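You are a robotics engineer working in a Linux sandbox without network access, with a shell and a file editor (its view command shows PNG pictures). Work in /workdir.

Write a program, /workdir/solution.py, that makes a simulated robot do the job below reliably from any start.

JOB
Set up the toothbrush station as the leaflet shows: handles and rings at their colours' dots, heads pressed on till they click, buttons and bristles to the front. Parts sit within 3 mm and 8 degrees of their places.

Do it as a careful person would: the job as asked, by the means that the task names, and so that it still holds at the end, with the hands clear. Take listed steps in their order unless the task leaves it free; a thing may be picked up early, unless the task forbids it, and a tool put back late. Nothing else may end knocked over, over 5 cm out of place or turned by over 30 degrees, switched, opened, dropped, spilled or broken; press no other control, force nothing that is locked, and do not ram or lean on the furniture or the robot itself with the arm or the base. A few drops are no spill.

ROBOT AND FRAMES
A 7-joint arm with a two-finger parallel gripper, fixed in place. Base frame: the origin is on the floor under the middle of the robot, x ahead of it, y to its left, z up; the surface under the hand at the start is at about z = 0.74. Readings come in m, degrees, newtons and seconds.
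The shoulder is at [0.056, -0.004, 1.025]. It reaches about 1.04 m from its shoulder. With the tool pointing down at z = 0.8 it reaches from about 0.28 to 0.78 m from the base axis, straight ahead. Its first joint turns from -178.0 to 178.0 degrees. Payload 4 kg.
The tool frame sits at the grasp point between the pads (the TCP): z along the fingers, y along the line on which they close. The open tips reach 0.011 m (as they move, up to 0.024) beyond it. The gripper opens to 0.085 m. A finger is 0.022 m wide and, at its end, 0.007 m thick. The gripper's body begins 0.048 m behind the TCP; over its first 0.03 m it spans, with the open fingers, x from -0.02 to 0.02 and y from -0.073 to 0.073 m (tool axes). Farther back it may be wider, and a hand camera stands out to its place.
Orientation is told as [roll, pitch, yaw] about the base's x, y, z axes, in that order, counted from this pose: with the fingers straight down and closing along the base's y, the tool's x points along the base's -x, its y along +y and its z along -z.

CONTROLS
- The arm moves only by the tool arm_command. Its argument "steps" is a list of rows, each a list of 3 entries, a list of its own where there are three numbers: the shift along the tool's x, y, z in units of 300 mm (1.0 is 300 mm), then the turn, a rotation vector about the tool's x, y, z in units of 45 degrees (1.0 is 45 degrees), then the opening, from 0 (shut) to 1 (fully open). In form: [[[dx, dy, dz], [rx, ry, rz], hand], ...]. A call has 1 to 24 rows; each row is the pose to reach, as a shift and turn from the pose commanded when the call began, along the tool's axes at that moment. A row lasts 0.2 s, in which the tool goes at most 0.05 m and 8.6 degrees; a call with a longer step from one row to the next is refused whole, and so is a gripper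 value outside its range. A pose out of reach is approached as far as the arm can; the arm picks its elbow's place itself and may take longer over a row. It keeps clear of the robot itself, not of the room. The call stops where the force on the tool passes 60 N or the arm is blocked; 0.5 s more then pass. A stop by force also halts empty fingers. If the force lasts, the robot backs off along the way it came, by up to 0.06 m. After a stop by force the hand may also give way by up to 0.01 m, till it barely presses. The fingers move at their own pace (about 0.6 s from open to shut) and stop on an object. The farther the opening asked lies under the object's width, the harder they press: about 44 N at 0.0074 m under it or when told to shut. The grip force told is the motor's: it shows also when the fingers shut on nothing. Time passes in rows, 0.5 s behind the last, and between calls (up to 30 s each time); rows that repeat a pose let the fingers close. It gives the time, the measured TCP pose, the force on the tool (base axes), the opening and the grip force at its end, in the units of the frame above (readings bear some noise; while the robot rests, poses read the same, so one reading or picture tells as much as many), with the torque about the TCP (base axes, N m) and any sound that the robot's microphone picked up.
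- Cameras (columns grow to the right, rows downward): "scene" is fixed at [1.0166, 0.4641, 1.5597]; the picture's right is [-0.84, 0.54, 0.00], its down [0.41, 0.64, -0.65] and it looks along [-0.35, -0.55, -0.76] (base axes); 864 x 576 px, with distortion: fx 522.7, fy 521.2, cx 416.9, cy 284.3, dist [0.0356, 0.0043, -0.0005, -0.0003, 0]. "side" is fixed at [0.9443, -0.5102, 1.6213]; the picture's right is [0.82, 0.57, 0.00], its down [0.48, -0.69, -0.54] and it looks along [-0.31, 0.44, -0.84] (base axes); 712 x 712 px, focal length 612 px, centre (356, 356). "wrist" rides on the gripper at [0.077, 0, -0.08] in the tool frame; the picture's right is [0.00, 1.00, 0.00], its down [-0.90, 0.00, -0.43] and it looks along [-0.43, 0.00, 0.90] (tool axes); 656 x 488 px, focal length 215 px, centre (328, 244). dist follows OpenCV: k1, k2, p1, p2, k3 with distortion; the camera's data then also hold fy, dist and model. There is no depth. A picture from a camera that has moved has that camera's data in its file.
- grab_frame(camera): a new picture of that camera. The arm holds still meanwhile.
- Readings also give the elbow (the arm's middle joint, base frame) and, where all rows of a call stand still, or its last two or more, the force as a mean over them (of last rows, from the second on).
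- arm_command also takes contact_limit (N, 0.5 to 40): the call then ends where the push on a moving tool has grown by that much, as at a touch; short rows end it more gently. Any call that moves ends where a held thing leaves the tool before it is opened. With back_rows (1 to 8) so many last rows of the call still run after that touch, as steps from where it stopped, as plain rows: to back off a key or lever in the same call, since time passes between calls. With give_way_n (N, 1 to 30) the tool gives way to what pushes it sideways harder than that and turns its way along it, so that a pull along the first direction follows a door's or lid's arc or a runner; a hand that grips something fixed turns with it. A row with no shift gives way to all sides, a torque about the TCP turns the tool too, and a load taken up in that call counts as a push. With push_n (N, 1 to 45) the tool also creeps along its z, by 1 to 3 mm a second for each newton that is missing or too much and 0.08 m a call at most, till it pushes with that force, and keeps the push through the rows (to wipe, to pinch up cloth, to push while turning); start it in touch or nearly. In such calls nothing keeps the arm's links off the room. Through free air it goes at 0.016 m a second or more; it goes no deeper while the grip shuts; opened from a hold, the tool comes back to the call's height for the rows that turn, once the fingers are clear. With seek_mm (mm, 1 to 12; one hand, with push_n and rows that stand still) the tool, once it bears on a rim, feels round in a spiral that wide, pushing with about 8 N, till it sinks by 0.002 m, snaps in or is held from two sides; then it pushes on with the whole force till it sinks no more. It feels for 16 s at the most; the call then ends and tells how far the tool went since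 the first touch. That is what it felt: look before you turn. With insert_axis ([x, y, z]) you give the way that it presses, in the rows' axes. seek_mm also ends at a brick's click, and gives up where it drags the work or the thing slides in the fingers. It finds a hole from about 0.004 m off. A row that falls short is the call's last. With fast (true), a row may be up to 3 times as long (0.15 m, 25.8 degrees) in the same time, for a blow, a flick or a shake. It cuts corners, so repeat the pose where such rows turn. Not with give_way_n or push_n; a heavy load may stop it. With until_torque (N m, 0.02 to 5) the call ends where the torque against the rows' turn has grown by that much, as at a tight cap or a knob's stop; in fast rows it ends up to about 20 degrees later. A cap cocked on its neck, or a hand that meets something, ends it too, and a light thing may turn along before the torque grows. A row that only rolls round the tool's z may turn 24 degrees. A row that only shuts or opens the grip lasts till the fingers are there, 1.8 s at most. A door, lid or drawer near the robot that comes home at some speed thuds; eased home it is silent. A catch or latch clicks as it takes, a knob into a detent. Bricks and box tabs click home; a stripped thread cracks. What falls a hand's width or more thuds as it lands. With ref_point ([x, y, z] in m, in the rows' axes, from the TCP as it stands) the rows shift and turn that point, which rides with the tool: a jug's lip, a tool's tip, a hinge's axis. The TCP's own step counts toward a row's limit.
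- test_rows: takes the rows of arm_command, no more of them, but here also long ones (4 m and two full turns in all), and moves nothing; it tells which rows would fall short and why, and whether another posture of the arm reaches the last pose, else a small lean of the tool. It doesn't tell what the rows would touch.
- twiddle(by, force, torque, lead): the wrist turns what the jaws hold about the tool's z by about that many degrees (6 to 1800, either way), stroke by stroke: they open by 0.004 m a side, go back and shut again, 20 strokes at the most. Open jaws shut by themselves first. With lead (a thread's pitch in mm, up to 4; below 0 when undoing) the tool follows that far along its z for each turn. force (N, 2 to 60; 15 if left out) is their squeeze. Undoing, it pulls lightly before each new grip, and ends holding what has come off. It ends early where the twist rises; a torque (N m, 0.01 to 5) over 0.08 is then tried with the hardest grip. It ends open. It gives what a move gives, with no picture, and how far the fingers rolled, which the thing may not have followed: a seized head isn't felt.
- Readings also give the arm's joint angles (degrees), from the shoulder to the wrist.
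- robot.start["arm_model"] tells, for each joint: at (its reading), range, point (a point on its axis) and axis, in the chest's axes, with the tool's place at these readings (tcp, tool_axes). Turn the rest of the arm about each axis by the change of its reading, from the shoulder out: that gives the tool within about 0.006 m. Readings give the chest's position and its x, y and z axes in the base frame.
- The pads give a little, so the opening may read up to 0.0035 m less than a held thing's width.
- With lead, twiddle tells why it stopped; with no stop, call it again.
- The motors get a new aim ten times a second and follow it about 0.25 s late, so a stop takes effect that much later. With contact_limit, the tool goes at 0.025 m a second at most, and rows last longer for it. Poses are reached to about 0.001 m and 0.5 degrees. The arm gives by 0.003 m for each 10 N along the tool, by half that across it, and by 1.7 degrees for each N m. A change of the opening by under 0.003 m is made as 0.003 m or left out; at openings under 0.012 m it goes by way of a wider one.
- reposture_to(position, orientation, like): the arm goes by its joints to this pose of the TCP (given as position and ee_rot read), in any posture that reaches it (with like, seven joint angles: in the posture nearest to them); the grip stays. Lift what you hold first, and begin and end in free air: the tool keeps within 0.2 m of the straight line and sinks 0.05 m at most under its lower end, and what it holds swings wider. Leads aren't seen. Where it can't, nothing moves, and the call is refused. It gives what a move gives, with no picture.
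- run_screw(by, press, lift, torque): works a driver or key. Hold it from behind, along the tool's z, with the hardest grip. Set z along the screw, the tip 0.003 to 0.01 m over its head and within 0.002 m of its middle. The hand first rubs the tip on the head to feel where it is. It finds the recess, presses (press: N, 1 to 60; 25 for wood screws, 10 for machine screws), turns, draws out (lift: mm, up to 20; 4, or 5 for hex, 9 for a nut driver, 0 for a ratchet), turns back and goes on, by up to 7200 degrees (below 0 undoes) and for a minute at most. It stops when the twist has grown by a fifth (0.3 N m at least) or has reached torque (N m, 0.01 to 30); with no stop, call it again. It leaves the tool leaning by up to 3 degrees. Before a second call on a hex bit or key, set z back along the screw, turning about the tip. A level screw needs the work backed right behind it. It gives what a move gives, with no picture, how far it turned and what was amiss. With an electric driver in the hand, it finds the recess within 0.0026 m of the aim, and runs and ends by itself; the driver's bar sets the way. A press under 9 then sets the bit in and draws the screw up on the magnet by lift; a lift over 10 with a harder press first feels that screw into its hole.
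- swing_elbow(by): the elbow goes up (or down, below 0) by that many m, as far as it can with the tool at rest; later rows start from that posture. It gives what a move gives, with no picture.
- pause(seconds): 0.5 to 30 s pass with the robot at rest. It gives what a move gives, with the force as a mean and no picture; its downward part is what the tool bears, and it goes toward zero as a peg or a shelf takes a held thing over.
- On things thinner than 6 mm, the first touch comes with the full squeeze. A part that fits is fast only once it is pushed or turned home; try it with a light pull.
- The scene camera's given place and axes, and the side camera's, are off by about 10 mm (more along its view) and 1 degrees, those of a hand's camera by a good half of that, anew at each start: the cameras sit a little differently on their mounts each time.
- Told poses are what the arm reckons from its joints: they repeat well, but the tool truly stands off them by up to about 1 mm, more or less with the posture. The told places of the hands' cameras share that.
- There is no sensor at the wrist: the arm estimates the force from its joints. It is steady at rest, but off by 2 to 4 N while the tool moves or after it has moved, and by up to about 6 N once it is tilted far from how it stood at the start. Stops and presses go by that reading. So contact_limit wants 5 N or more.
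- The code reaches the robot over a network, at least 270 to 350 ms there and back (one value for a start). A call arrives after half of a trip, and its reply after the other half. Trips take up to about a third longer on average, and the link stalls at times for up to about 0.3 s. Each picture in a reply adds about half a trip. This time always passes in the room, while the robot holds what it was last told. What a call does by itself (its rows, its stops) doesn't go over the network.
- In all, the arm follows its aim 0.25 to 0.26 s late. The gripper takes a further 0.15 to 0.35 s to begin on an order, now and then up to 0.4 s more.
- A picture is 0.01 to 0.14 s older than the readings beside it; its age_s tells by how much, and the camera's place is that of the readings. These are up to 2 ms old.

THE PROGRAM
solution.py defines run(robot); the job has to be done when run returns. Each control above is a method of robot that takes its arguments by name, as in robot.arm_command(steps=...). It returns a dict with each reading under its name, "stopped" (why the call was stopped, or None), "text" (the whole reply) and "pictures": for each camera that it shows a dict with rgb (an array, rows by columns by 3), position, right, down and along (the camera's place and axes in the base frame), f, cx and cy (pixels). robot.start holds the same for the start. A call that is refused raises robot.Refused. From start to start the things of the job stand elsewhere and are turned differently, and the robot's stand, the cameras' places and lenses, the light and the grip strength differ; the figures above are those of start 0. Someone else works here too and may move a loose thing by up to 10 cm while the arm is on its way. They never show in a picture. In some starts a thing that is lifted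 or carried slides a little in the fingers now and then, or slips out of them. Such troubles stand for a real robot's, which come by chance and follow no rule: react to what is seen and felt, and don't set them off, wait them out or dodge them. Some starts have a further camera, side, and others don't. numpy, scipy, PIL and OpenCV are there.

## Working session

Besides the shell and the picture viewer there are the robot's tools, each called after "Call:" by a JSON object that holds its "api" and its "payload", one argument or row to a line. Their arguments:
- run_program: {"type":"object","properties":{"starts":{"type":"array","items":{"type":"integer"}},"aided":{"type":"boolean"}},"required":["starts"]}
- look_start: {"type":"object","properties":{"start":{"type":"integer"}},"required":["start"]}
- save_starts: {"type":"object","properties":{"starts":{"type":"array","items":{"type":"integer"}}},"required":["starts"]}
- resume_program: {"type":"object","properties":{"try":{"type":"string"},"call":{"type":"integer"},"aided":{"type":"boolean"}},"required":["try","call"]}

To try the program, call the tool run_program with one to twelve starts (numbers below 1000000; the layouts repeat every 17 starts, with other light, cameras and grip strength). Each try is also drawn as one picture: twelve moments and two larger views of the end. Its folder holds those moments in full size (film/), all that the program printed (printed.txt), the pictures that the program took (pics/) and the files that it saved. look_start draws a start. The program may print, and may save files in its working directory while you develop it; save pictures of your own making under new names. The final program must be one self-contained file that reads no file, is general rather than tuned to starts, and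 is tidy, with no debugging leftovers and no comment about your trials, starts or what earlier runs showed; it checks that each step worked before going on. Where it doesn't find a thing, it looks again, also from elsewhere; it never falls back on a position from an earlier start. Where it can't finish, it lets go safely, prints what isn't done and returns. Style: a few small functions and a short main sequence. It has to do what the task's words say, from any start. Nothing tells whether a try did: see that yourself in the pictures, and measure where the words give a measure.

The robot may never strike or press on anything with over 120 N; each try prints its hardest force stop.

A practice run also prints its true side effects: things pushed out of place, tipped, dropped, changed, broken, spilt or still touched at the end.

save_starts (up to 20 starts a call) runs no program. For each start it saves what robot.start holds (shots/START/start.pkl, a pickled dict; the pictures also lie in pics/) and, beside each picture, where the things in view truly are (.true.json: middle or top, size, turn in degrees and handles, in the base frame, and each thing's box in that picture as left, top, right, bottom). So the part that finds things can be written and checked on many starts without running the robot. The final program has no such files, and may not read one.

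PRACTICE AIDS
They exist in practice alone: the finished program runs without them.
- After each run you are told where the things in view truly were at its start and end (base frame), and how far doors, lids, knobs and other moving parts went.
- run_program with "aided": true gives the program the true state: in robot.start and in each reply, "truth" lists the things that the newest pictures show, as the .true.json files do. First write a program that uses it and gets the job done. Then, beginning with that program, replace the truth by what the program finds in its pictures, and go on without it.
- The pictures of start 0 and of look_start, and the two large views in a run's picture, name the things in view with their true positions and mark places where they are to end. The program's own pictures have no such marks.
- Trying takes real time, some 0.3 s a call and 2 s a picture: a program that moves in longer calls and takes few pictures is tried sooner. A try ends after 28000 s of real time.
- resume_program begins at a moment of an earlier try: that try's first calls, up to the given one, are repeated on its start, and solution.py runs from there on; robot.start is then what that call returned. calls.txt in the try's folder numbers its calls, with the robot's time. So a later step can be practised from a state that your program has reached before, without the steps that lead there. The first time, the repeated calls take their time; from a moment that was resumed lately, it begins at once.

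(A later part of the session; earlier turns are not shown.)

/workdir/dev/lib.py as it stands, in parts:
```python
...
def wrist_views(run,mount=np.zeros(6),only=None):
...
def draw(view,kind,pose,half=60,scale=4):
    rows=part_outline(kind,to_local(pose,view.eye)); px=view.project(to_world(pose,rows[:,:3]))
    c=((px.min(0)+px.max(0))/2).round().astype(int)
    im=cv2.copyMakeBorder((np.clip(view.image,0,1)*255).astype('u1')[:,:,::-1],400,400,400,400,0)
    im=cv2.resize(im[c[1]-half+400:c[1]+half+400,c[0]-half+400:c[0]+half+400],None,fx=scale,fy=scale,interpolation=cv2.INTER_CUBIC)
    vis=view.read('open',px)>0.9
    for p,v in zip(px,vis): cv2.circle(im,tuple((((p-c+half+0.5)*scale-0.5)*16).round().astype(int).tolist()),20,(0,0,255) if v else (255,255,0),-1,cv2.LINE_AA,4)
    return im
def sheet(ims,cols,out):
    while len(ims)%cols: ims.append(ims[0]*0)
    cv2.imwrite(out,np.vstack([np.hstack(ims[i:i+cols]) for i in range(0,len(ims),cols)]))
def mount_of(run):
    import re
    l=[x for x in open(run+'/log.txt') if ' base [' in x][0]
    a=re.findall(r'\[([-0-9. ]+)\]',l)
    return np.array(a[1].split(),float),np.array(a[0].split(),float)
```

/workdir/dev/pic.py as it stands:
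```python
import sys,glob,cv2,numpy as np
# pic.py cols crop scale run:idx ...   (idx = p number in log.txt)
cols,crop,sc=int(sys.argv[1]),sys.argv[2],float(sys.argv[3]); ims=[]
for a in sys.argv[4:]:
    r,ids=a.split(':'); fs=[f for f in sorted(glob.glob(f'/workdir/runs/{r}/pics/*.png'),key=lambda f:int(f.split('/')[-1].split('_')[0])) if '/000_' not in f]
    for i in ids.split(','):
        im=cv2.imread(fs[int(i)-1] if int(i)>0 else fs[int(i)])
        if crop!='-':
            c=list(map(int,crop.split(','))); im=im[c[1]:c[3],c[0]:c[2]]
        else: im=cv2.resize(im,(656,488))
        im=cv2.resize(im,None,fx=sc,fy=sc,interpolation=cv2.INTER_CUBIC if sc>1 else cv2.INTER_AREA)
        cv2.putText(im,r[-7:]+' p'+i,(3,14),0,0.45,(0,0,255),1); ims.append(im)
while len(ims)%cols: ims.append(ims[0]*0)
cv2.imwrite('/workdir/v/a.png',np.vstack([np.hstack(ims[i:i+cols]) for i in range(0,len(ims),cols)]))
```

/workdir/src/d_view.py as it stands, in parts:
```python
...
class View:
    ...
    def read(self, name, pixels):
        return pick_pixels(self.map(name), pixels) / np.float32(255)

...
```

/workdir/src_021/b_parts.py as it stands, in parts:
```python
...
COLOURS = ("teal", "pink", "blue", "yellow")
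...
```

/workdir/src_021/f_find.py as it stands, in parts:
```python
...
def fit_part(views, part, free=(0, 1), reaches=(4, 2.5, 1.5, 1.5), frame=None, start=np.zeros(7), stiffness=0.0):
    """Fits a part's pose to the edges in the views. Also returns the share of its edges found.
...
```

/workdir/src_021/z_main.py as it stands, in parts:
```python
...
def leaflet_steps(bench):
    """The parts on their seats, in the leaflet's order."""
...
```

Call:
{"api": "run_program", "payload": {
  "starts": [217,333,357,337,328,306,313,329,368]
}}

```text
start 217: the program ran to its end; ended at 875 s after 548 calls; force stops 0; side effects: none; picture: runs/027_start217/film.png
truly, at the start (base frame, m): drip cup middle [0.688, -0.443, 0.766], turned -95.0 degrees; teal brush handle middle [0.529, -0.325, 0.829], turned 88.0 degrees; teal marker ring middle [0.662, 0.182, 0.752], turned 90.0 degrees; drip cup middle [0.577, -0.334, 0.766], turned 84.0 degrees; pink brush handle middle [0.524, -0.453, 0.829], turned 88.0 degrees; pink marker ring middle [0.645, 0.307, 0.752], turned 102.0 degrees; drip cup middle [0.586, -0.393, 0.766], turned -40.0 degrees; blue brush handle middle [0.531, -0.261, 0.829], turned 88.0 degrees; blue marker ring middle [0.647, 0.136, 0.752], turned -123.0 degrees; drip cup middle [0.685, -0.289, 0.766], turned -19.0 degrees; yellow brush handle middle [0.526, -0.389, 0.829], turned 88.0 degrees; yellow marker ring middle [0.662, 0.246, 0.752], turned 90.0 degrees; mint toothpaste tube middle [0.502, 0.165, 0.811], turned 90.0 degrees; sand timer middle [0.506, 0.107, 0.79], turned 88.0 degrees; brush head middle [0.584, 0.118, 0.784], turned 90.0 degrees; brush head middle [0.584, 0.182, 0.784], turned 90.0 degrees
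truly, at the end (base frame, m): drip cup middle [0.542, 0.003, 0.764], turned -15.0 degrees; teal brush handle middle [0.541, -0.164, 0.831], turned 90.0 degrees; teal marker ring middle [0.542, -0.164, 0.889], turned 51.0 degrees; drip cup middle [0.542, -0.052, 0.764], turned -156.0 degrees; pink brush handle middle [0.542, -0.108, 0.831], turned 90.0 degrees; pink marker ring middle [0.543, -0.108, 0.889], turned 62.0 degrees; drip cup middle [0.542, -0.164, 0.764], turned -21.0 degrees; blue brush handle middle [0.541, -0.052, 0.831], turned 90.0 degrees; blue marker ring middle [0.541, -0.052, 0.889], turned -113.0 degrees; drip cup middle [0.543, -0.108, 0.764], turned -39.0 degrees; yellow brush handle middle [0.541, 0.004, 0.831], turned 91.0 degrees; yellow marker ring middle [0.541, 0.004, 0.889], turned 70.0 degrees; mint toothpaste tube middle [0.604, -0.136, 0.809], turned -91.0 degrees; sand timer middle [0.603, -0.024, 0.788], turned 28.0 degrees; brush head middle [0.544, -0.164, 0.93], turned 90.0 degrees; brush head middle [0.545, -0.108, 0.93], turned 90.0 degrees
The toothbrush station is set up.

start 333: the program ran to its end; ended at 880 s after 551 calls; force stops 0; side effects: none; picture: runs/027_start333/film.png
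truly, at the start (base frame, m): drip cup middle [0.671, -0.206, 0.766], turned 150.0 degrees; teal brush handle middle [0.56, -0.283, 0.829], turned 90.0 degrees; teal marker ring middle [0.709, 0.234, 0.752], turned 89.0 degrees; drip cup middle [0.733, -0.338, 0.766], turned -96.0 degrees; pink brush handle middle [0.56, -0.411, 0.829], turned 90.0 degrees; pink marker ring middle [0.712, 0.362, 0.752], turned 89.0 degrees; drip cup middle [0.621, -0.362, 0.766], turned 117.0 degrees; blue brush handle middle [0.56, -0.219, 0.829], turned 90.0 degrees; blue marker ring middle [0.708, 0.17, 0.752], turned 89.0 degrees; drip cup middle [0.614, -0.294, 0.766], turned -114.0 degrees; yellow brush handle middle [0.56, -0.347, 0.829], turned 90.0 degrees; yellow marker ring middle [0.71, 0.298, 0.752], turned 89.0 degrees; mint toothpaste tube middle [0.573, 0.247, 0.811], turned -65.0 degrees; sand timer middle [0.565, 0.351, 0.79], turned -78.0 degrees; brush head middle [0.63, 0.172, 0.784], turned 89.0 degrees; brush head middle [0.632, 0.236, 0.784], turned 89.0 degrees
truly, at the end (base frame, m): drip cup middle [0.594, -0.114, 0.764], turned 160.0 degrees; teal brush handle middle [0.593, -0.114, 0.831], turned 90.0 degrees; teal marker ring middle [0.593, -0.113, 0.889], turned 40.0 degrees; drip cup middle [0.593, 0.053, 0.764], turned -26.0 degrees; pink brush handle middle [0.593, -0.057, 0.831], turned 90.0 degrees; pink marker ring middle [0.593, -0.058, 0.889], turned 51.0 degrees; drip cup middle [0.593, -0.058, 0.764], turned 47.0 degrees; blue brush handle middle [0.591, -0.001, 0.831], turned 90.0 degrees; blue marker ring middle [0.591, -0.001, 0.889], turned 77.0 degrees; drip cup middle [0.592, -0.001, 0.764], turned -103.0 degrees; yellow brush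 handle middle [0.592, 0.053, 0.831], turned 91.0 degrees; yellow marker ring middle [0.593, 0.053, 0.889], turned 81.0 degrees; mint toothpaste tube middle [0.655, -0.086, 0.809], turned 90.0 degrees; sand timer middle [0.654, 0.026, 0.788], turned -108.0 degrees; brush head middle [0.595, -0.114, 0.93], turned 90.0 degrees; brush head middle [0.596, -0.057, 0.93], turned 90.0 degrees
The toothbrush station is set up.

start 357: the program ran to its end; ended at 1509 s after 824 calls; force stops 0; side effects: none; picture: runs/027_start357/film.png
truly, at the start (base frame, m): drip cup middle [0.633, -0.423, 0.766], turned -92.0 degrees; teal brush handle middle [0.582, -0.278, 0.829], turned 85.0 degrees; teal marker ring middle [0.705, 0.223, 0.752], turned 90.0 degrees; drip cup middle [0.692, -0.413, 0.766], turned 24.0 degrees; pink brush handle middle [0.571, -0.405, 0.829], turned 85.0 degrees; pink marker ring middle [0.705, 0.351, 0.752], turned 90.0 degrees; drip cup middle [0.659, -0.276, 0.766], turned -177.0 degrees; blue brush handle middle [0.587, -0.214, 0.829], turned 85.0 degrees; blue marker ring middle [0.705, 0.159, 0.752], turned 90.0 degrees; drip cup middle [0.665, -0.351, 0.766], turned -8.0 degrees; yellow brush handle middle [0.577, -0.342, 0.829], turned 85.0 degrees; yellow marker ring middle [0.712, 0.3, 0.752], turned -65.0 degrees; mint toothpaste tube middle [0.562, 0.174, 0.811], turned 128.0 degrees; sand timer middle [0.572, 0.321, 0.79], turned 134.0 degrees; brush head middle [0.627, 0.159, 0.784], turned 90.0 degrees; brush head middle [0.627, 0.223, 0.784], turned 90.0 degrees
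truly, at the end (base frame, m): drip cup middle [0.592, 0.054, 0.764], turned 15.0 degrees; teal brush handle middle [0.593, -0.114, 0.831], turned 90.0 degrees; teal marker ring middle [0.594, -0.113, 0.889], turned 59.0 degrees; drip cup middle [0.593, -0.002, 0.764], turned 77.0 degrees; pink brush handle middle [0.592, -0.058, 0.831], turned 90.0 degrees; pink marker ring middle [0.593, -0.058, 0.889], turned 69.0 degrees; drip cup middle [0.593, -0.114, 0.764], turned -167.0 degrees; blue brush handle middle [0.593, -0.001, 0.831], turned 90.0 degrees; blue marker ring middle [0.593, -0.001, 0.889], turned 78.0 degrees; drip cup middle [0.593, -0.058, 0.764], turned -17.0 degrees; yellow brush handle middle [0.591, 0.054, 0.831], turned 91.0 degrees; yellow marker ring middle [0.592, 0.054, 0.889], turned -86.0 degrees; mint toothpaste tube middle [0.654, -0.085, 0.809], turned 89.0 degrees; sand timer middle [0.653, 0.026, 0.788], turned 105.0 degrees; brush head middle [0.596, -0.114, 0.93], turned 90.0 degrees; brush head middle [0.595, -0.059, 0.93], turned 90.0 degrees
Setback with the cup: things are not where they were seen.
Setback with the head: the fingers are empty.
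The toothbrush station is set up.

start 337: the program ran to its end; ended at 854 s after 524 calls; force stops 0; side effects: none; picture: runs/027_start337/film.png
truly, at the start (base frame, m): drip cup middle [0.622, -0.306, 0.766], turned -1.0 degrees; teal brush handle middle [0.56, -0.233, 0.829], turned 90.0 degrees; teal marker ring middle [0.705, 0.273, 0.752], turned 90.0 degrees; drip cup middle [0.731, -0.355, 0.766], turned 9.0 degrees; pink brush handle middle [0.56, -0.361, 0.829], turned 90.0 degrees; pink marker ring middle [0.721, 0.413, 0.752], turned 162.0 degrees; drip cup middle [0.622, -0.167, 0.766], turned 93.0 degrees; blue brush handle middle [0.56, -0.169, 0.829], turned 90.0 degrees; blue marker ring middle [0.705, 0.209, 0.752], turned 90.0 degrees; drip cup middle [0.727, -0.195, 0.766], turned -12.0 degrees; yellow brush handle middle [0.56, -0.297, 0.829], turned 90.0 degrees; yellow marker ring middle [0.705, 0.337, 0.752], turned 90.0 degrees; mint toothpaste tube middle [0.562, 0.292, 0.811], turned 120.0 degrees; sand timer middle [0.545, 0.355, 0.79], turned 90.0 degrees; brush head middle [0.627, 0.209, 0.784], turned 90.0 degrees; brush head middle [0.627, 0.273, 0.784], turned 90.0 degrees
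truly, at the end (base frame, m): drip cup middle [0.592, 0.048, 0.764], turned 9.0 degrees; teal brush handle middle [0.593, -0.064, 0.831], turned 91.0 degrees; teal marker ring middle [0.593, -0.064, 0.889], turned 62.0 degrees; drip cup middle [0.593, 0.104, 0.764], turned 81.0 degrees; pink brush handle middle [0.593, -0.007, 0.831], turned 90.0 degrees; pink marker ring middle [0.593, -0.008, 0.889], turned 133.0 degrees; drip cup middle [0.593, -0.064, 0.764], turned 123.0 degrees; blue brush handle middle [0.592, 0.048, 0.831], turned 92.0 degrees; blue marker ring middle [0.591, 0.049, 0.889], turned 70.0 degrees; drip cup middle [0.593, -0.008, 0.764], turned 48.0 degrees; yellow brush handle middle [0.593, 0.105, 0.831], turned 91.0 degrees; yellow marker ring middle [0.593, 0.105, 0.889], turned 72.0 degrees; mint toothpaste tube middle [0.653, -0.035, 0.809], turned -91.0 degrees; sand timer middle [0.654, 0.076, 0.788], turned 50.0 degrees; brush head middle [0.595, -0.064, 0.93], turned 90.0 degrees; brush head middle [0.596, -0.007, 0.93], turned 90.0 degrees
The toothbrush station is set up.

start 328: the program ran to its end; ended at 847 s after 529 calls; force stops 0; side effects: none; picture: runs/027_start328/film.png
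truly, at the start (base frame, m): drip cup middle [0.69, -0.428, 0.766], turned -9.0 degrees; teal brush handle middle [0.51, -0.333, 0.829], turned 90.0 degrees; teal marker ring middle [0.655, 0.173, 0.752], turned 90.0 degrees; drip cup middle [0.664, -0.326, 0.766], turned -38.0 degrees; pink brush handle middle [0.51, -0.461, 0.829], turned 90.0 degrees; pink marker ring middle [0.655, 0.301, 0.752], turned 90.0 degrees; drip cup middle [0.59, -0.341, 0.766], turned -169.0 degrees; blue brush handle middle [0.51, -0.269, 0.829], turned 90.0 degrees; blue marker ring middle [0.655, 0.109, 0.752], turned 90.0 degrees; drip cup middle [0.678, -0.26, 0.766], turned -133.0 degrees; yellow brush handle middle [0.51, -0.397, 0.829], turned 90.0 degrees; yellow marker ring middle [0.635, 0.223, 0.752], turned -95.0 degrees; mint toothpaste tube middle [0.53, 0.313, 0.811], turned -137.0 degrees; sand timer middle [0.489, 0.188, 0.79], turned -53.0 degrees; brush head middle [0.577, 0.109, 0.784], turned 90.0 degrees; brush head middle [0.577, 0.173, 0.784], turned 90.0 degrees
truly, at the end (base frame, m): drip cup middle [0.542, 0.003, 0.764], turned 60.0 degrees; teal brush handle middle [0.543, -0.164, 0.831], turned 90.0 degrees; teal marker ring middle [0.543, -0.165, 0.889], turned 51.0 degrees; drip cup middle [0.542, -0.052, 0.764], turned -48.0 degrees; pink brush handle middle [0.542, -0.108, 0.831], turned 90.0 degrees; pink marker ring middle [0.542, -0.109, 0.889], turned 53.0 degrees; drip cup middle [0.543, -0.164, 0.764], turned -159.0 degrees; blue brush handle middle [0.541, -0.051, 0.831], turned 90.0 degrees; blue marker ring middle [0.541, -0.052, 0.889], turned 69.0 degrees; drip cup middle [0.543, -0.109, 0.764], turned -153.0 degrees; yellow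 brush handle middle [0.541, 0.003, 0.831], turned 91.0 degrees; yellow marker ring middle [0.542, 0.003, 0.889], turned -112.0 degrees; mint toothpaste tube middle [0.605, -0.135, 0.809], turned 91.0 degrees; sand timer middle [0.604, -0.024, 0.788], turned -73.0 degrees; brush head middle [0.546, -0.164, 0.93], turned 90.0 degrees; brush head middle [0.544, -0.108, 0.93], turned 89.0 degrees
The toothbrush station is set up.

start 306: the program ran to its end; ended at 877 s after 543 calls; force stops 0; side effects: none; picture: runs/027_start306/film.png
truly, at the start (base frame, m): drip cup middle [0.633, -0.423, 0.766], turned -92.0 degrees; teal brush handle middle [0.582, -0.278, 0.829], turned 85.0 degrees; teal marker ring middle [0.705, 0.223, 0.752], turned 90.0 degrees; drip cup middle [0.692, -0.413, 0.766], turned 24.0 degrees; pink brush handle middle [0.571, -0.405, 0.829], turned 85.0 degrees; pink marker ring middle [0.705, 0.351, 0.752], turned 90.0 degrees; drip cup middle [0.659, -0.276, 0.766], turned -177.0 degrees; blue brush handle middle [0.587, -0.214, 0.829], turned 85.0 degrees; blue marker ring middle [0.705, 0.159, 0.752], turned 90.0 degrees; drip cup middle [0.665, -0.351, 0.766], turned -8.0 degrees; yellow brush handle middle [0.577, -0.342, 0.829], turned 85.0 degrees; yellow marker ring middle [0.712, 0.3, 0.752], turned -65.0 degrees; mint toothpaste tube middle [0.562, 0.174, 0.811], turned 128.0 degrees; sand timer middle [0.572, 0.321, 0.79], turned 134.0 degrees; brush head middle [0.627, 0.159, 0.784], turned 90.0 degrees; brush head middle [0.627, 0.223, 0.784], turned 90.0 degrees
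truly, at the end (base frame, m): drip cup middle [0.593, 0.054, 0.764], turned 12.0 degrees; teal brush handle middle [0.594, -0.115, 0.831], turned 90.0 degrees; teal marker ring middle [0.594, -0.115, 0.889], turned 61.0 degrees; drip cup middle [0.593, -0.002, 0.764], turned 94.0 degrees; pink brush handle middle [0.593, -0.058, 0.831], turned 90.0 degrees; pink marker ring middle [0.593, -0.059, 0.889], turned 53.0 degrees; drip cup middle [0.593, -0.115, 0.764], turned -166.0 degrees; blue brush handle middle [0.593, -0.002, 0.831], turned 90.0 degrees; blue marker ring middle [0.593, -0.002, 0.889], turned 77.0 degrees; drip cup middle [0.593, -0.058, 0.764], turned -18.0 degrees; yellow brush handle middle [0.593, 0.054, 0.831], turned 91.0 degrees; yellow marker ring middle [0.593, 0.054, 0.889], turned -87.0 degrees; mint toothpaste tube middle [0.653, -0.086, 0.809], turned 90.0 degrees; sand timer middle [0.653, 0.026, 0.788], turned 104.0 degrees; brush head middle [0.596, -0.115, 0.93], turned 90.0 degrees; brush head middle [0.595, -0.059, 0.93], turned 90.0 degrees
The toothbrush station is set up.

start 313: the program ran to its end; ended at 1033 s after 604 calls; force stops 0; side effects: none; picture: runs/027_start313/film.png
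truly, at the start (base frame, m): drip cup middle [0.642, -0.394, 0.766], turned 176.0 degrees; teal brush handle middle [0.581, -0.277, 0.829], turned 94.0 degrees; teal marker ring middle [0.711, 0.214, 0.752], turned 87.0 degrees; drip cup middle [0.704, -0.286, 0.766], turned -160.0 degrees; pink brush handle middle [0.589, -0.405, 0.829], turned 94.0 degrees; pink marker ring middle [0.717, 0.342, 0.752], turned 87.0 degrees; drip cup middle [0.636, -0.331, 0.766], turned 6.0 degrees; blue brush handle middle [0.577, -0.213, 0.829], turned 94.0 degrees; blue marker ring middle [0.708, 0.15, 0.752], turned 87.0 degrees; drip cup middle [0.717, -0.213, 0.766], turned 111.0 degrees; yellow brush handle middle [0.585, -0.341, 0.829], turned 94.0 degrees; yellow marker ring middle [0.699, 0.273, 0.752], turned 104.0 degrees; mint toothpaste tube middle [0.568, 0.237, 0.811], turned 129.0 degrees; sand timer middle [0.553, 0.153, 0.79], turned -66.0 degrees; brush head middle [0.63, 0.154, 0.784], turned 87.0 degrees; brush head middle [0.633, 0.218, 0.784], turned 87.0 degrees
truly, at the end (base frame, m): drip cup middle [0.592, 0.054, 0.764], turned -115.0 degrees; teal brush handle middle [0.592, -0.113, 0.831], turned 90.0 degrees; teal marker ring middle [0.592, -0.113, 0.889], turned 59.0 degrees; drip cup middle [0.592, -0.058, 0.764], turned -173.0 degrees; pink brush handle middle [0.592, -0.057, 0.831], turned 89.0 degrees; pink marker ring middle [0.592, -0.057, 0.889], turned 46.0 degrees; drip cup middle [0.594, -0.002, 0.764], turned 75.0 degrees; blue brush handle middle [0.593, -0.001, 0.831], turned 91.0 degrees; blue marker ring middle [0.593, -0.001, 0.889], turned 72.0 degrees; drip cup middle [0.593, -0.114, 0.764], turned 121.0 degrees; yellow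 brush handle middle [0.591, 0.054, 0.831], turned 90.0 degrees; yellow marker ring middle [0.591, 0.054, 0.889], turned 94.0 degrees; mint toothpaste tube middle [0.654, -0.085, 0.809], turned 89.0 degrees; sand timer middle [0.654, 0.026, 0.788], turned -86.0 degrees; brush head middle [0.594, -0.113, 0.93], turned 90.0 degrees; brush head middle [0.594, -0.057, 0.93], turned 90.0 degrees
Setback with the yellow handle: the fingers are empty.
The toothbrush station is set up.

start 329: the program ran to its end; ended at 910 s after 552 calls; force stops 0; side effects: none; picture: runs/027_start329/film.png
truly, at the start (base frame, m): drip cup middle [0.647, -0.458, 0.766], turned 69.0 degrees; teal brush handle middle [0.56, -0.333, 0.829], turned 90.0 degrees; teal marker ring middle [0.705, 0.173, 0.752], turned 90.0 degrees; drip cup middle [0.638, -0.263, 0.766], turned -70.0 degrees; pink brush handle middle [0.56, -0.461, 0.829], turned 90.0 degrees; pink marker ring middle [0.705, 0.301, 0.752], turned 90.0 degrees; drip cup middle [0.657, -0.332, 0.766], turned 41.0 degrees; blue brush handle middle [0.56, -0.269, 0.829], turned 90.0 degrees; blue marker ring middle [0.705, 0.109, 0.752], turned 90.0 degrees; drip cup middle [0.722, -0.265, 0.766], turned 49.0 degrees; yellow brush handle middle [0.56, -0.397, 0.829], turned 90.0 degrees; yellow marker ring middle [0.705, 0.237, 0.752], turned 90.0 degrees; mint toothpaste tube middle [0.549, 0.196, 0.811], turned -154.0 degrees; sand timer middle [0.536, 0.104, 0.79], turned -117.0 degrees; brush head middle [0.627, 0.109, 0.784], turned 90.0 degrees; brush head middle [0.627, 0.173, 0.784], turned 90.0 degrees
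truly, at the end (base frame, m): drip cup middle [0.593, 0.004, 0.764], turned 149.0 degrees; teal brush handle middle [0.593, -0.164, 0.831], turned 90.0 degrees; teal marker ring middle [0.593, -0.163, 0.889], turned 52.0 degrees; drip cup middle [0.593, -0.164, 0.764], turned -70.0 degrees; pink brush handle middle [0.593, -0.107, 0.831], turned 91.0 degrees; pink marker ring middle [0.593, -0.108, 0.889], turned 51.0 degrees; drip cup middle [0.593, -0.108, 0.764], turned 31.0 degrees; blue brush handle middle [0.593, -0.052, 0.831], turned 91.0 degrees; blue marker ring middle [0.593, -0.052, 0.889], turned 70.0 degrees; drip cup middle [0.594, -0.052, 0.764], turned 29.0 degrees; yellow brush handle middle [0.592, 0.004, 0.831], turned 92.0 degrees; yellow marker ring middle [0.593, 0.004, 0.889], turned 71.0 degrees; mint toothpaste tube middle [0.654, -0.135, 0.809], turned 90.0 degrees; sand timer middle [0.654, -0.024, 0.788], turned -127.0 degrees; brush head middle [0.595, -0.164, 0.93], turned 89.0 degrees; brush head middle [0.595, -0.107, 0.93], turned 89.0 degrees
The toothbrush station is set up.

start 368: the program ran to its end; ended at 942 s after 561 calls; force stops 0; side effects: none; picture: runs/027_start368/film.png
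truly, at the start (base frame, m): drip cup middle [0.596, -0.259, 0.766], turned -95.0 degrees; teal brush handle middle [0.547, -0.322, 0.829], turned 90.0 degrees; teal marker ring middle [0.657, 0.179, 0.752], turned 165.0 degrees; drip cup middle [0.671, -0.387, 0.766], turned 90.0 degrees; pink brush handle middle [0.546, -0.45, 0.829], turned 90.0 degrees; pink marker ring middle [0.661, 0.289, 0.752], turned 89.0 degrees; drip cup middle [0.604, -0.422, 0.766], turned 6.0 degrees; blue brush handle middle [0.547, -0.258, 0.829], turned 90.0 degrees; blue marker ring middle [0.659, 0.097, 0.752], turned 89.0 degrees; drip cup middle [0.619, -0.369, 0.766], turned 170.0 degrees; yellow brush handle middle [0.546, -0.386, 0.829], turned 90.0 degrees; yellow marker ring middle [0.661, 0.225, 0.752], turned 89.0 degrees; mint toothpaste tube middle [0.521, 0.167, 0.811], turned 84.0 degrees; sand timer middle [0.524, 0.22, 0.79], turned 139.0 degrees; brush head middle [0.582, 0.097, 0.784], turned 89.0 degrees; brush head middle [0.582, 0.161, 0.784], turned 89.0 degrees
truly, at the end (base frame, m): drip cup middle [0.543, -0.052, 0.764], turned -106.0 degrees; teal brush handle middle [0.541, -0.163, 0.831], turned 91.0 degrees; teal marker ring middle [0.541, -0.163, 0.889], turned 64.0 degrees; drip cup middle [0.543, -0.108, 0.764], turned 80.0 degrees; pink brush handle middle [0.543, -0.109, 0.831], turned 90.0 degrees; pink marker ring middle [0.543, -0.109, 0.889], turned 50.0 degrees; drip cup middle [0.542, 0.003, 0.764], turned 57.0 degrees; blue brush handle middle [0.543, -0.052, 0.831], turned 91.0 degrees; blue marker ring middle [0.543, -0.053, 0.889], turned 68.0 degrees; drip cup middle [0.542, -0.164, 0.764], turned 120.0 degrees; yellow brush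 handle middle [0.542, 0.003, 0.831], turned 91.0 degrees; yellow marker ring middle [0.541, 0.004, 0.889], turned 68.0 degrees; mint toothpaste tube middle [0.604, -0.135, 0.809], turned -90.0 degrees; sand timer middle [0.603, -0.024, 0.788], turned 79.0 degrees; brush head middle [0.544, -0.163, 0.93], turned 89.0 degrees; brush head middle [0.545, -0.109, 0.93], turned 89.0 degrees
The toothbrush station is set up.
```

```bash
cd /workdir; cp -r src src_027; cp solution.py solution_027.py; python3 dev/rep.py 027 | cut -c1-170; grep -h -A3 ' dots ' runs/027_start217/log.txt | head -2 | cut -c1-300
```

```text
== 027_start217 18 checks; press 20:965.1s 20:965.6s 20:965.5s 20:965.4s
== 027_start306 18 checks; press 20:965.2s 20:965.3s 20:964.2s 20:966.1s
   c453 p79 head held [-0.9, 4.5, -0.6] [3.8, 0.2, -0.0] 0.84
   p89 take tube [-0.1 0.4 0.0 0.0 0.0 -7.0] 0.86
   c535 p91 tube held [2.5, -4.3, -0.2] [-1.9, -1.2, 0.0] 0.87
== 027_start313 18 checks; press 20:962.2s 20:958.3s 20:953.6s 20:961.9s
   c243 p47 blue handle held [0.4, 1.1, -0.1] [0.8, -0.3, 3.4] 0.89
   c269 p49 STOPPED stopped in row 5: the held thing left the tool; the commanded pose is now the measured one
   c269 p49 TROUBLE yellow handle the fingers are empty
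   c485 p87 head held [-0.5, 6.3, -0.3] [5.1, -0.2, 0.0] 0.71
   c515 p91 head held [-0.7, 2.0, -0.0] [1.8, -0.1, -0.0] 0.76
== 027_start328 18 checks; press 20:966.6s 20:966.2s 20:965.9s 20:965.9s
   c389 p71 head held [-0.7, -0.9, -2.2] [-0.5, -0.3, 0.0] 0.75
   c517 p91 tube held [1.1, -5.8, 0.5] [-2.4, -0.4, 0.0] 0.72
== 027_start329 18 checks; press 20:964.1s 20:964.3s 20:963.9s 20:964.3s
   p73 take head [0.9 -0.0 0.0 0.0 0.0 5.6] 0.81
   c534 p91 tube held [-3.3, 1.1, 0.3] [0.8, 1.4, 0.0] 0.84
   tube pushes 0,0:23.8 0,0:23.8 0,0:1.7
== 027_start333 18 checks; press 20:965.7s 20:965.5s 20:965.6s 20:966.1s
   c539 p91 tube held [-3.1, 3.2, -0.4] [1.4, 1.5, 0.0] 0.85
   tube pushes 0,0:22.5 0,0:1.9
== 027_start337 18 checks; press 20:952.8s 20:952.0s 20:953.9s 20:953.0s
   p57 take pink ring [0.5 -1.0 0.0 0.0 0.0 0.0] 0.59
   p60 pink ring check [-0.6 -0.2 0.0 0.0 0.0 0.0] 0.47
   p68 yellow ring check [-0.6 -0.1 0.0 0.0 0.0 0.0] 0.46
   c365 p71 head held [-0.3, -0.1, -0.8] [-0.3, -0.3, -0.0] 0.54
   p85 take timer [0.2 0.2 0.0 0.0 0.0 0.0] 0.50
   c512 p91 tube held [-2.1, 2.9, 0.2] [1.2, 0.9, 0.0] 0.75
== 027_start357 18 checks; press 20:952.2s 20:952.7s 20:952.9s 20:964.8s
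   p29 take cup [0.1 -0.5 0.0 0.0 0.0 0.0] 0.08
   c114 p29 TROUBLE cup things are not where they were seen
   c224 p51 teal handle held [1.7, -0.9, -4.0] [-1.4, -1.2, -0.1] 0.93
   c487 p89 STOPPED stopped in row 4: the held thing left the tool; the commanded pose is now the measured one
   c487 p89 TROUBLE head the fingers are empty
   c523 p100 TROUBLE missing Counter({('head', ''): 1})
   c552 p111 RECOVER stand_up head [676.0 298.4 755.0] 88.94 2.57 [674.8 275.9 774.4 0.0 0.0 86.9] [752.3 18.6 767.2 0.0 0.1 100.1]
   c607 p123 TROUBLE missing Counter({('head', ''): 1})
   c634 p134 TROUBLE missing Counter({('head', ''): 1})
   c660 p145 RECOVER stand_up head [748.3 41.5 746.7] 90.32 4.20 [749.6 34.1 766.3 0.0 -50.0 -79.5] [745.1 -48.5 769.0 -0.0 40.3 -9
   c815 p172 tube held [-2.0, 0.1, -0.1] [0.0, 0.8, 0.0] 0.9
== 027_start368 18 checks; press 20:964.9s 20:965.6s 20:964.6s 20:965.1s
   c551 p91 tube held [3.9, -2.8, -0.4] [-1.5, -1.9, 0.1] 0.85
c25 p9 dots [[1.0 0.0 0.0 0.0] [0.0 0.0 0.0 0.0] [0.0 0.0 0.8999999761581421 0.0] [0.0 0.0 0.0 1.0]]
c25 p9 base [542.6 -80.8 767.6 0.0 0.0 -0.1] [0.5 -2.9 -15.5 0.0 0.4 0.2] 0.95 ['teal', 'pink', 'blue', 'yellow'] [438.3 -71.1 745.0 0.0 -29.6 -1.6] 0.93
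```

```bash
cd /workdir; python3 dev/pic.py 3 - 1 027_start337:57,60,71,85 027_start357:123,134; grep -n 'stray\|RECOVER\|missing\|stood' runs/027_start357/log.txt | cut -c1-150
```

```text
154:c523 p100 TROUBLE missing Counter({('head', ''): 1})
155:c552 p111   stray head [676.0 298.4 755.0] 88.94 0.94 0.84
156:c552 p111   stray head [676.0 298.4 755.0] 88.94 0.93 0.84
157:c552 p111   stray head [676.0 298.4 755.0] 88.94 0.93 0.84
158:c552 p111   stray head [676.0 298.4 755.0] 88.95 0.94 0.84
164:c552 p111 RECOVER stand_up head [676.0 298.4 755.0] 88.94 2.57 [674.8 275.9 774.4 0.0 0.0 86.9] [752.3 18.6 767.2 0.0 0.1 100.1] 13.00
167:c572 p112   stood [-0.5 0.4 -0.5 -0.0 -0.3 0.2] [-0.8 0.6 1.6] 13.60
172:c607 p123 TROUBLE missing Counter({('head', ''): 1})
173:c634 p134   stray head [489.6 -154.9 745.8] 111.36 0.62 0.52
174:c634 p134   stray head [493.2 -202.7 751.5] 105.02 0.60 0.47
175:c634 p134   stray head [493.8 -203.8 759.0] 76.53 0.58 0.44
176:c634 p134   stray head [487.2 -137.5 741.9] 102.76 0.60 0.47
181:c634 p134 TROUBLE missing Counter({('head', ''): 1})
182:c660 p145   stray head [748.3 41.5 746.7] 90.32 0.90 0.79
183:c660 p145   stray head [748.3 41.5 746.7] 90.31 0.90 0.79
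184:c660 p145   stray head [488.5 -136.9 744.3] 105.21 0.61 0.51
185:c660 p145   stray head [493.8 -124.2 751.7] 103.65 0.59 0.45
191:c660 p145 RECOVER stand_up head [748.3 41.5 746.7] 90.32 4.20 [749.6 34.1 766.3 0.0 -50.0 -79.5] [745.1 -48.5 769.0 -0.0 40.3 -99.9] 13.00
194:c677 p146   stood [-0.5 -0.4 0.0 0.0 0.1 0.3] [-0.3 -0.2 -0.1] 13.30
```

View /workdir/v/a.png

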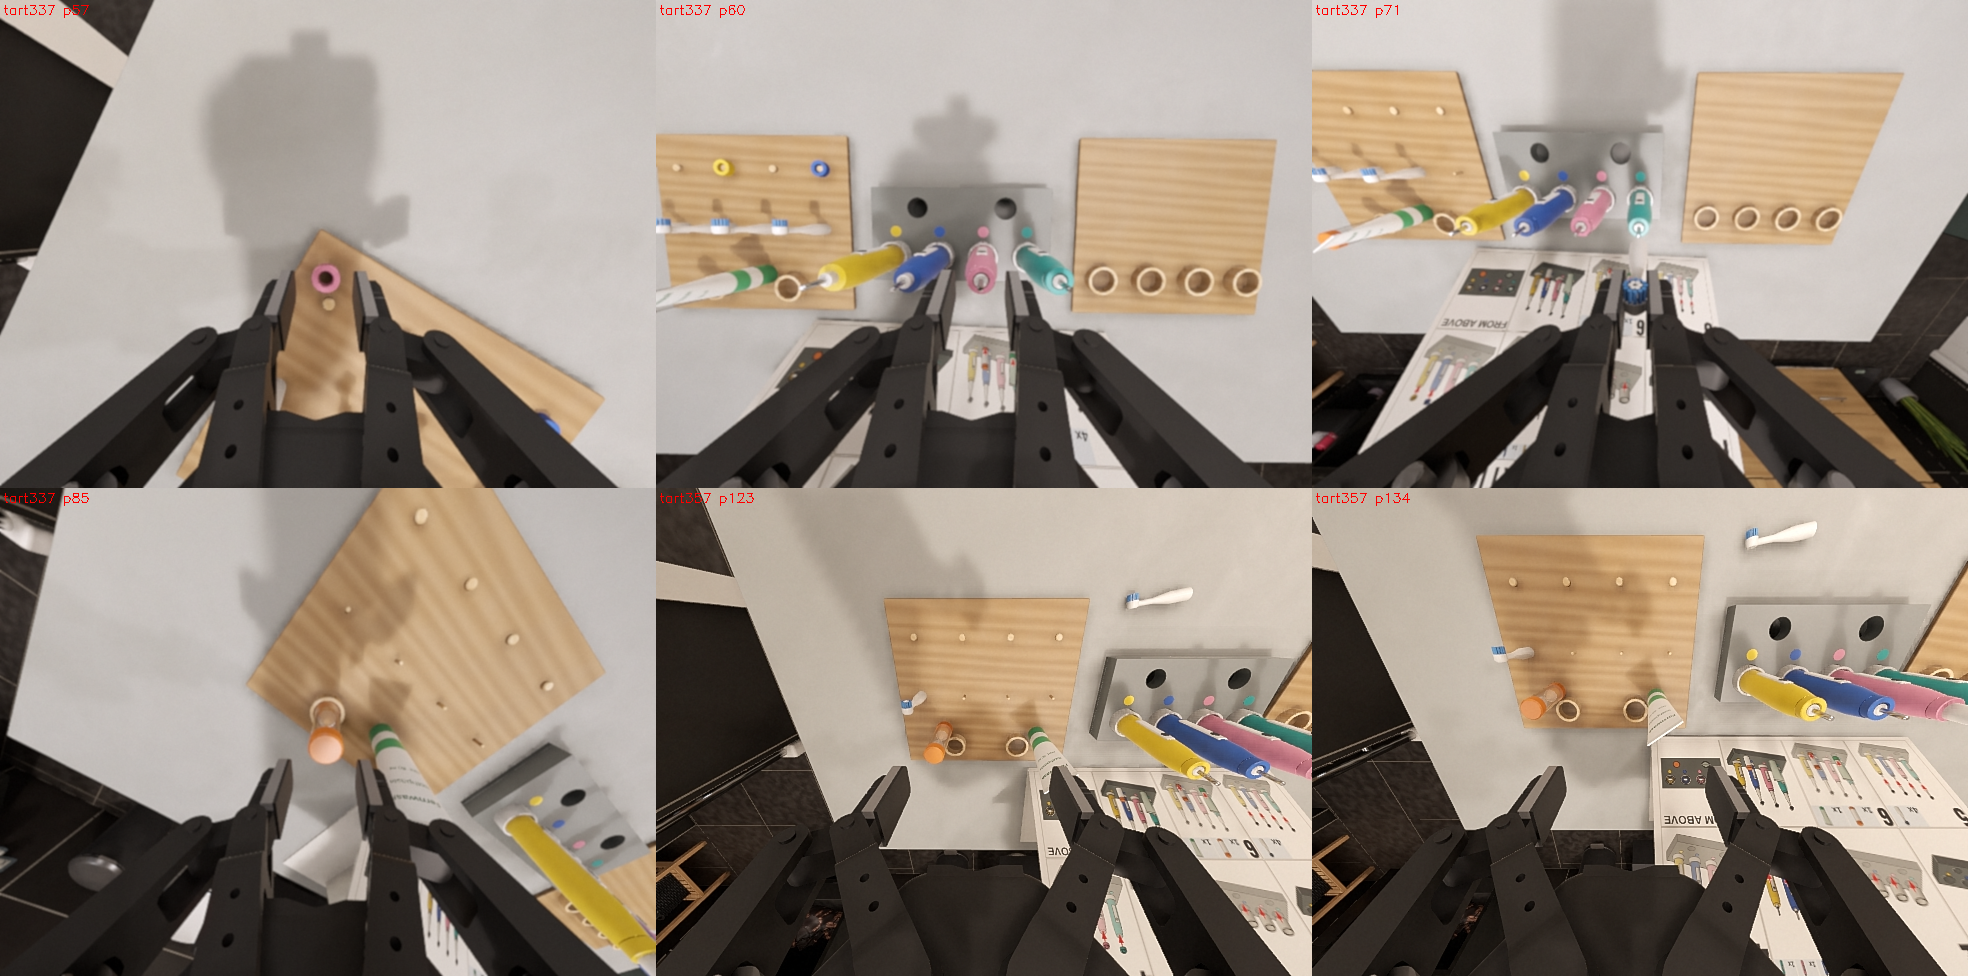

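```bash
cd /workdir; cat > dev/t_blur.py <<'E'
exec(open('/workdir/dev/lib.py').read())
rows=[]
def blur(im):
    g=im.astype('f4').mean(2)
    def grad(s):
        b=cv2.GaussianBlur(g,(0,0),s); return np.hypot(cv2.Sobel(b,-1,1,0),cv2.Sobel(b,-1,0,1))
    a,b=grad(0.6),grad(2.5)
    top=b>np.percentile(b,99)
    return np.median(cv2.dilate(a,np.ones((3,3)))[top]/b[top])
for d in glob.glob('/workdir/shots/*'):
    s=int(d.split('/')[-1]); rows.append((round(float(blur(cv2.imread(d+'/pics/000_wrist.png'))),2),s))
rows.sort(); print(rows[:20]); print(rows[len(rows)//2],rows[-5:])
for d in sorted(glob.glob('/workdir/runs/027*')): 
    fs=sorted(glob.glob(d+'/pics/*wrist.png')); print(d[-3:],np.round([blur(cv2.imread(f)) for f in fs[::12]],2))
E
python3 dev/t_blur.py; cat dev/runset.sh dev/t_case.py dev/mkset.py
```

```text
[(2.2, 355), (2.22, 384), (2.26, 7), (2.28, 337), (2.28, 381), (2.31, 329), (2.33, 382), (2.35, 326), (2.35, 341), (2.35, 353), (2.37, 334), (2.41, 343), (2.41, 347), (2.41, 392), (2.43, 308), (2.44, 397), (2.45, 304), (2.47, 368), (2.48, 303), (2.51, 5)]
(2.86, 0) [(3.35, 319), (3.35, 369), (3.36, 351), (3.41, 367), (3.44, 387)]
217 [2.86 2.88 2.97 2.9  2.95 2.98 2.93 2.96]
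306 [2.53 2.63 2.64 2.57 2.58 2.63 2.59 2.6 ]
313 [3.26 3.33 3.4  3.36 3.38 3.32 3.38 3.33 3.31]
328 [3.05 3.09 3.13 3.07 3.12 3.11 3.08 3.07]
329 [2.31 2.33 2.4  2.28 2.34 2.33 2.31 2.3 ]
333 [2.92 2.96 2.98 2.93 2.97 2.98 2.95 2.97]
337 [2.28 2.31 2.35 2.32 2.33 2.34 2.29 2.31]
357 [3.12 3.17 3.23 3.19 3.17 3.2  3.2  3.11 3.21 3.19 3.21 3.14 3.13 3.11 3.22]
368 [2.47 2.53 2.56 2.6  2.53 2.55 2.5  2.52]
(python3 mkset.py $(seq 0 2 22) > o1.txt 2>&1 &  python3 mkset.py $(seq 1 2 22) > o2.txt 2>&1; wait); sort -n o1.txt o2.txt | sed 's/array//; s/\.\([], ]\)/\1/g; s/  */ /g'
from lib import *
import time
def case(i):
    base,leaflet,parts,r=pickle.load(open(f'case{i}.pkl','rb'))
    return Part(*r[0]),Room(base,leaflet,[Part(*p) for p in parts])
if __name__=='__main__':
  for i in sys.argv[1:]:
    part,room=case(i); t=time.time(); p=plan_standing_up(part,room)
    if p.part is None: p=plan_rolling(part,room); print('  ROLL',end=' ')
    print(i,part,to_local(room.base,part.middle).round(),round(lean(part.pose)),round(p.cost,1),p.play,p.take is not None and (p.take.round(),p.put.round(),'goal tilt',round(lean(chain(p.put,inverse(p.take),part.pose)))),round(time.time()-t),'s')
# test set for the stray search: (run, last pic, kind, colour, true middle or None)
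from lib import *
import re
def parse(run,p):
    txt=open(run+'/log.txt').read().split('\n'); i=[k for k,l in enumerate(txt) if re.match(rf'c\d+ p{p} survey',l)][-1]
    loose=[]
    for l in txt[i+1:]:
        m=re.match(r'   (\w+) ?(\w*) \[(.*)\]',l)
        if not m: break
        k,c=(m[2],m[1]) if m[2] else (m[1],'')
        loose.append(Part(k,c,np.array(m[3].split(),float)))
    return loose,sum(' check ' in l for l in txt[:i])
def load(run,p,kind,colour,true):
    run='/workdir/runs/'+run; mount,base=mount_of(run)
    cal=[v for v in wrist_views(run,mount,only=range(1,9)) if v]; leaflet=find_leaflet(cal,base)[0]
    views=[v for v in wrist_views(run,mount,only=range(p-11,p)) if v]
    loose,n=parse(run,p)
    class B: pass
    b=B(); b.base=base; b.colours=COLOURS
    loose=[q for q in loose if q.name!=(kind,colour) or (kind in('cup','head') and q.stands and not on_base(q.pose,base))]
    return views,Room(base,leaflet,loose+leaflet_steps(b)[:n])
CASES=[('017_start0',p,'ring','yellow',None) for p in (112,134,156,178,200)]+[('017_start0',276,'timer','',(627.6,93,778)),('017_start0',299,'timer','',(744,-25,752)),
 ('017_start3',75,'handle','blue',(555,-166,831)),('017_start3',98,'handle','pink',(703,-157,762)),('017_start3',141,'handle','yellow',(544,63,752)),
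 ('017_start5',47,'cup','',(546,-110,777)),('017_start5',69,'cup','',(546,-110,777)),('017_start8',79,'handle','blue',(495,43,753)),('017_start8',90,'handle','blue',(495,43,753)),
 ('017_start12',79,'handle','blue',(306,-399,754)),('017_start12',90,'handle','blue',(306,-399,754)),
 ('017_start9',91,'ring','pink',(671,508,758)),('017_start9',114,'ring','pink',(697,55,750)),('017_start9',125,'ring','pink',(697,55,750)),('017_start9',148,'ring','pink',(697,55,750)),
 ('017_start9',238,'tube','',(573,424,763)),('017_start9',261,'tube','',(684,130,750)),('017_start9',284,'tube','',(684,130,750))]
if __name__=='__main__':
    import lib
    for i in map(int,sys.argv[1:]):
        run,p,kind,colour,true=CASES[i]; out=[]
        lib.note=lambda *a: out.append(f'{a[2].round()} {a[3]:.0f} s{a[4]:.2f} m{a[5]:.2f}')
        views,room=load(*CASES[i]); r=find_stray(views,room,kind,colour)
        print(i,run[4:],p,kind,'->',(r[0].middle.round(),'err',true and round(np.linalg.norm(r[0].middle-true))) if r else None,'|',' | '.join(out),flush=True)
        pickle.dump((room.base,room.leaflet,[(q.kind,q.colour,q.pose) for q in room.parts],[(q.kind,q.colour,q.pose) for q in r]),open(f'case{i}.pkl','wb'))
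```

```bash
cd /workdir; cat > dev/shares.py <<'E'
import re,glob,sys,collections,numpy as np
S=collections.defaultdict(list)
for d in [d for r in sys.argv[1:] for d in glob.glob(f'/workdir/runs/{r}_*')]:
    cur=''
    for l in open(d+'/log.txt'):
        m=re.match(r'c(\d+) p(\d+) +(\w+) ?(.*)',l)
        if not m: continue
        c,p,k,r=m.groups()
        if k=='plan': cur=re.match(r'[a-z ]+',r).group(0).split()[-1] if 'inf' not in r else ''
        if k in('take','check','seat'): S[k,cur].append((float(r.split()[-1]),d.split('start')[-1]))
        if k=='held': S[k,cur].append((float(r.split(']')[2].split()[0]),d.split('start')[-1]))
for k in sorted(S):
    v=sorted(S[k]); print(k,len(v),'median',v[len(v)//2][0],' '.join(f'{a}({b})' for a,b in v[:7]))
E
python3 dev/shares.py 013 021 027
```

```text
('check', 'cup') 116 median 0.79 0.66(217) 0.72(215) 0.72(216) 0.74(101) 0.74(101) 0.74(104) 0.74(104)
('check', 'handle') 115 median 0.81 0.7(111) 0.7(213) 0.7(220) 0.71(220) 0.73(213) 0.73(337) 0.74(111)
('check', 'head') 112 median 0.79 0.64(337) 0.67(337) 0.69(368) 0.71(107) 0.71(220) 0.72(102) 0.72(107)
('check', 'ring') 112 median 0.63 0.42(107) 0.44(104) 0.46(337) 0.47(337) 0.48(329) 0.49(107) 0.51(104)
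('check', 'timer') 28 median 0.65 0.58(329) 0.58(337) 0.59(215) 0.59(220) 0.62(107) 0.62(109) 0.62(328)
('check', 'tube') 28 median 0.81 0.76(212) 0.76(217) 0.76(357) 0.77(108) 0.77(329) 0.77(337) 0.78(100)
('held', 'cup') 116 median 0.87 0.58(106) 0.72(212) 0.76(219) 0.77(215) 0.77(215) 0.77(217) 0.77(337)
('held', 'handle') 115 median 0.88 0.66(220) 0.72(218) 0.78(337) 0.78(368) 0.79(215) 0.79(220) 0.79(220)
('held', 'head') 112 median 0.74 0.54(337) 0.59(107) 0.6(329) 0.61(107) 0.64(102) 0.65(107) 0.65(212)
('held', 'ring') 113 median 0.76 0.66(329) 0.67(100) 0.67(306) 0.68(107) 0.68(220) 0.68(306) 0.68(368)
('held', 'timer') 28 median 0.86 0.75(107) 0.79(215) 0.79(337) 0.81(212) 0.81(368) 0.82(103) 0.82(220)
('held', 'tube') 34 median 0.86 0.59(100) 0.69(214) 0.72(328) 0.75(337) 0.8(102) 0.82(107) 0.83(329)
('seat', 'cup') 116 median 0.85 0.64(107) 0.64(368) 0.65(215) 0.65(329) 0.66(104) 0.69(212) 0.7(215)
('seat', 'handle') 115 median 0.74 0.66(329) 0.67(337) 0.69(107) 0.69(107) 0.7(215) 0.7(215) 0.7(219)
('seat', 'timer') 28 median 0.76 0.69(328) 0.7(107) 0.72(329) 0.72(337) 0.72(368) 0.73(217) 0.73(220)
('seat', 'tube') 34 median 0.62 0.58(100) 0.59(100) 0.59(104) 0.59(220) 0.6(306) 0.61(103) 0.61(103)
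('take', 'cup') 121 median 0.93 0.08(357) 0.15(212) 0.17(105) 0.19(102) 0.2(213) 0.83(100) 0.85(329)
('take', 'handle') 116 median 0.82 0.7(107) 0.72(329) 0.74(217) 0.75(337) 0.76(109) 0.76(212) 0.76(368)
('take', 'head') 115 median 0.86 0.76(213) 0.76(333) 0.76(368) 0.77(107) 0.78(329) 0.79(104) 0.79(105)
('take', 'ring') 112 median 0.88 0.59(337) 0.7(107) 0.74(107) 0.74(368) 0.76(306) 0.77(102) 0.77(217)
('take', 'timer') 28 median 0.82 0.5(337) 0.66(218) 0.67(102) 0.67(213) 0.7(104) 0.7(220) 0.71(219)
('take', 'tube') 28 median 0.88 0.81(100) 0.82(104) 0.84(102) 0.84(219) 0.85(111) 0.85(212) 0.85(329)
```

```bash
cd /workdir; cat > dev/t_ring.py <<'E'
exec(open('/workdir/dev/lib.py').read())
import re
def note(*a): pass
ims=[]
for run in ('013_start107','013_start104','027_start337','027_start329'):
    d='/workdir/runs/'+run; mount,base=mount_of(d); cur=None; items=[]
    for l in open(d+'/log.txt'):
        m=re.match(r'c(\d+) p(\d+) +(\w+) ?(.*)',l)
        if not m: continue
        c,p,k,r=m.groups()
        if k=='plan': cur=re.match(r'[a-z ]+',r).group(0).split()
        if k=='check' and cur[-1]=='ring': items.append((int(p),cur[0],float(r.split()[-1])))
    class B: pass
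    b=B(); b.base=base; b.colours=COLOURS
    steps=leaflet_steps(b)
    for p,col,sh in sorted(items,key=lambda i:i[2])[:2]:
        v=wrist_views(d,mount,only=[p-1])[p-1]; w=[s for s in steps if s.name==('ring',col)][0]
        part,share=fit_part([v],w,(0,1,6)); print(run,p,col,sh,round(share,2))
        im=draw(v,'ring',part.pose,half=30,scale=7); ims.append(im)
sheet(ims,4,'/workdir/v/a.png')
E
python3 dev/t_ring.py
```

```text
013_start107 64 teal 0.42 0.42
013_start107 76 yellow 0.49 0.5
013_start104 56 teal 0.44 0.44
013_start104 64 blue 0.51 0.53
027_start337 68 yellow 0.46 0.46
027_start337 60 pink 0.47 0.48
027_start329 56 teal 0.48 0.48
027_start329 64 blue 0.55 0.56
```

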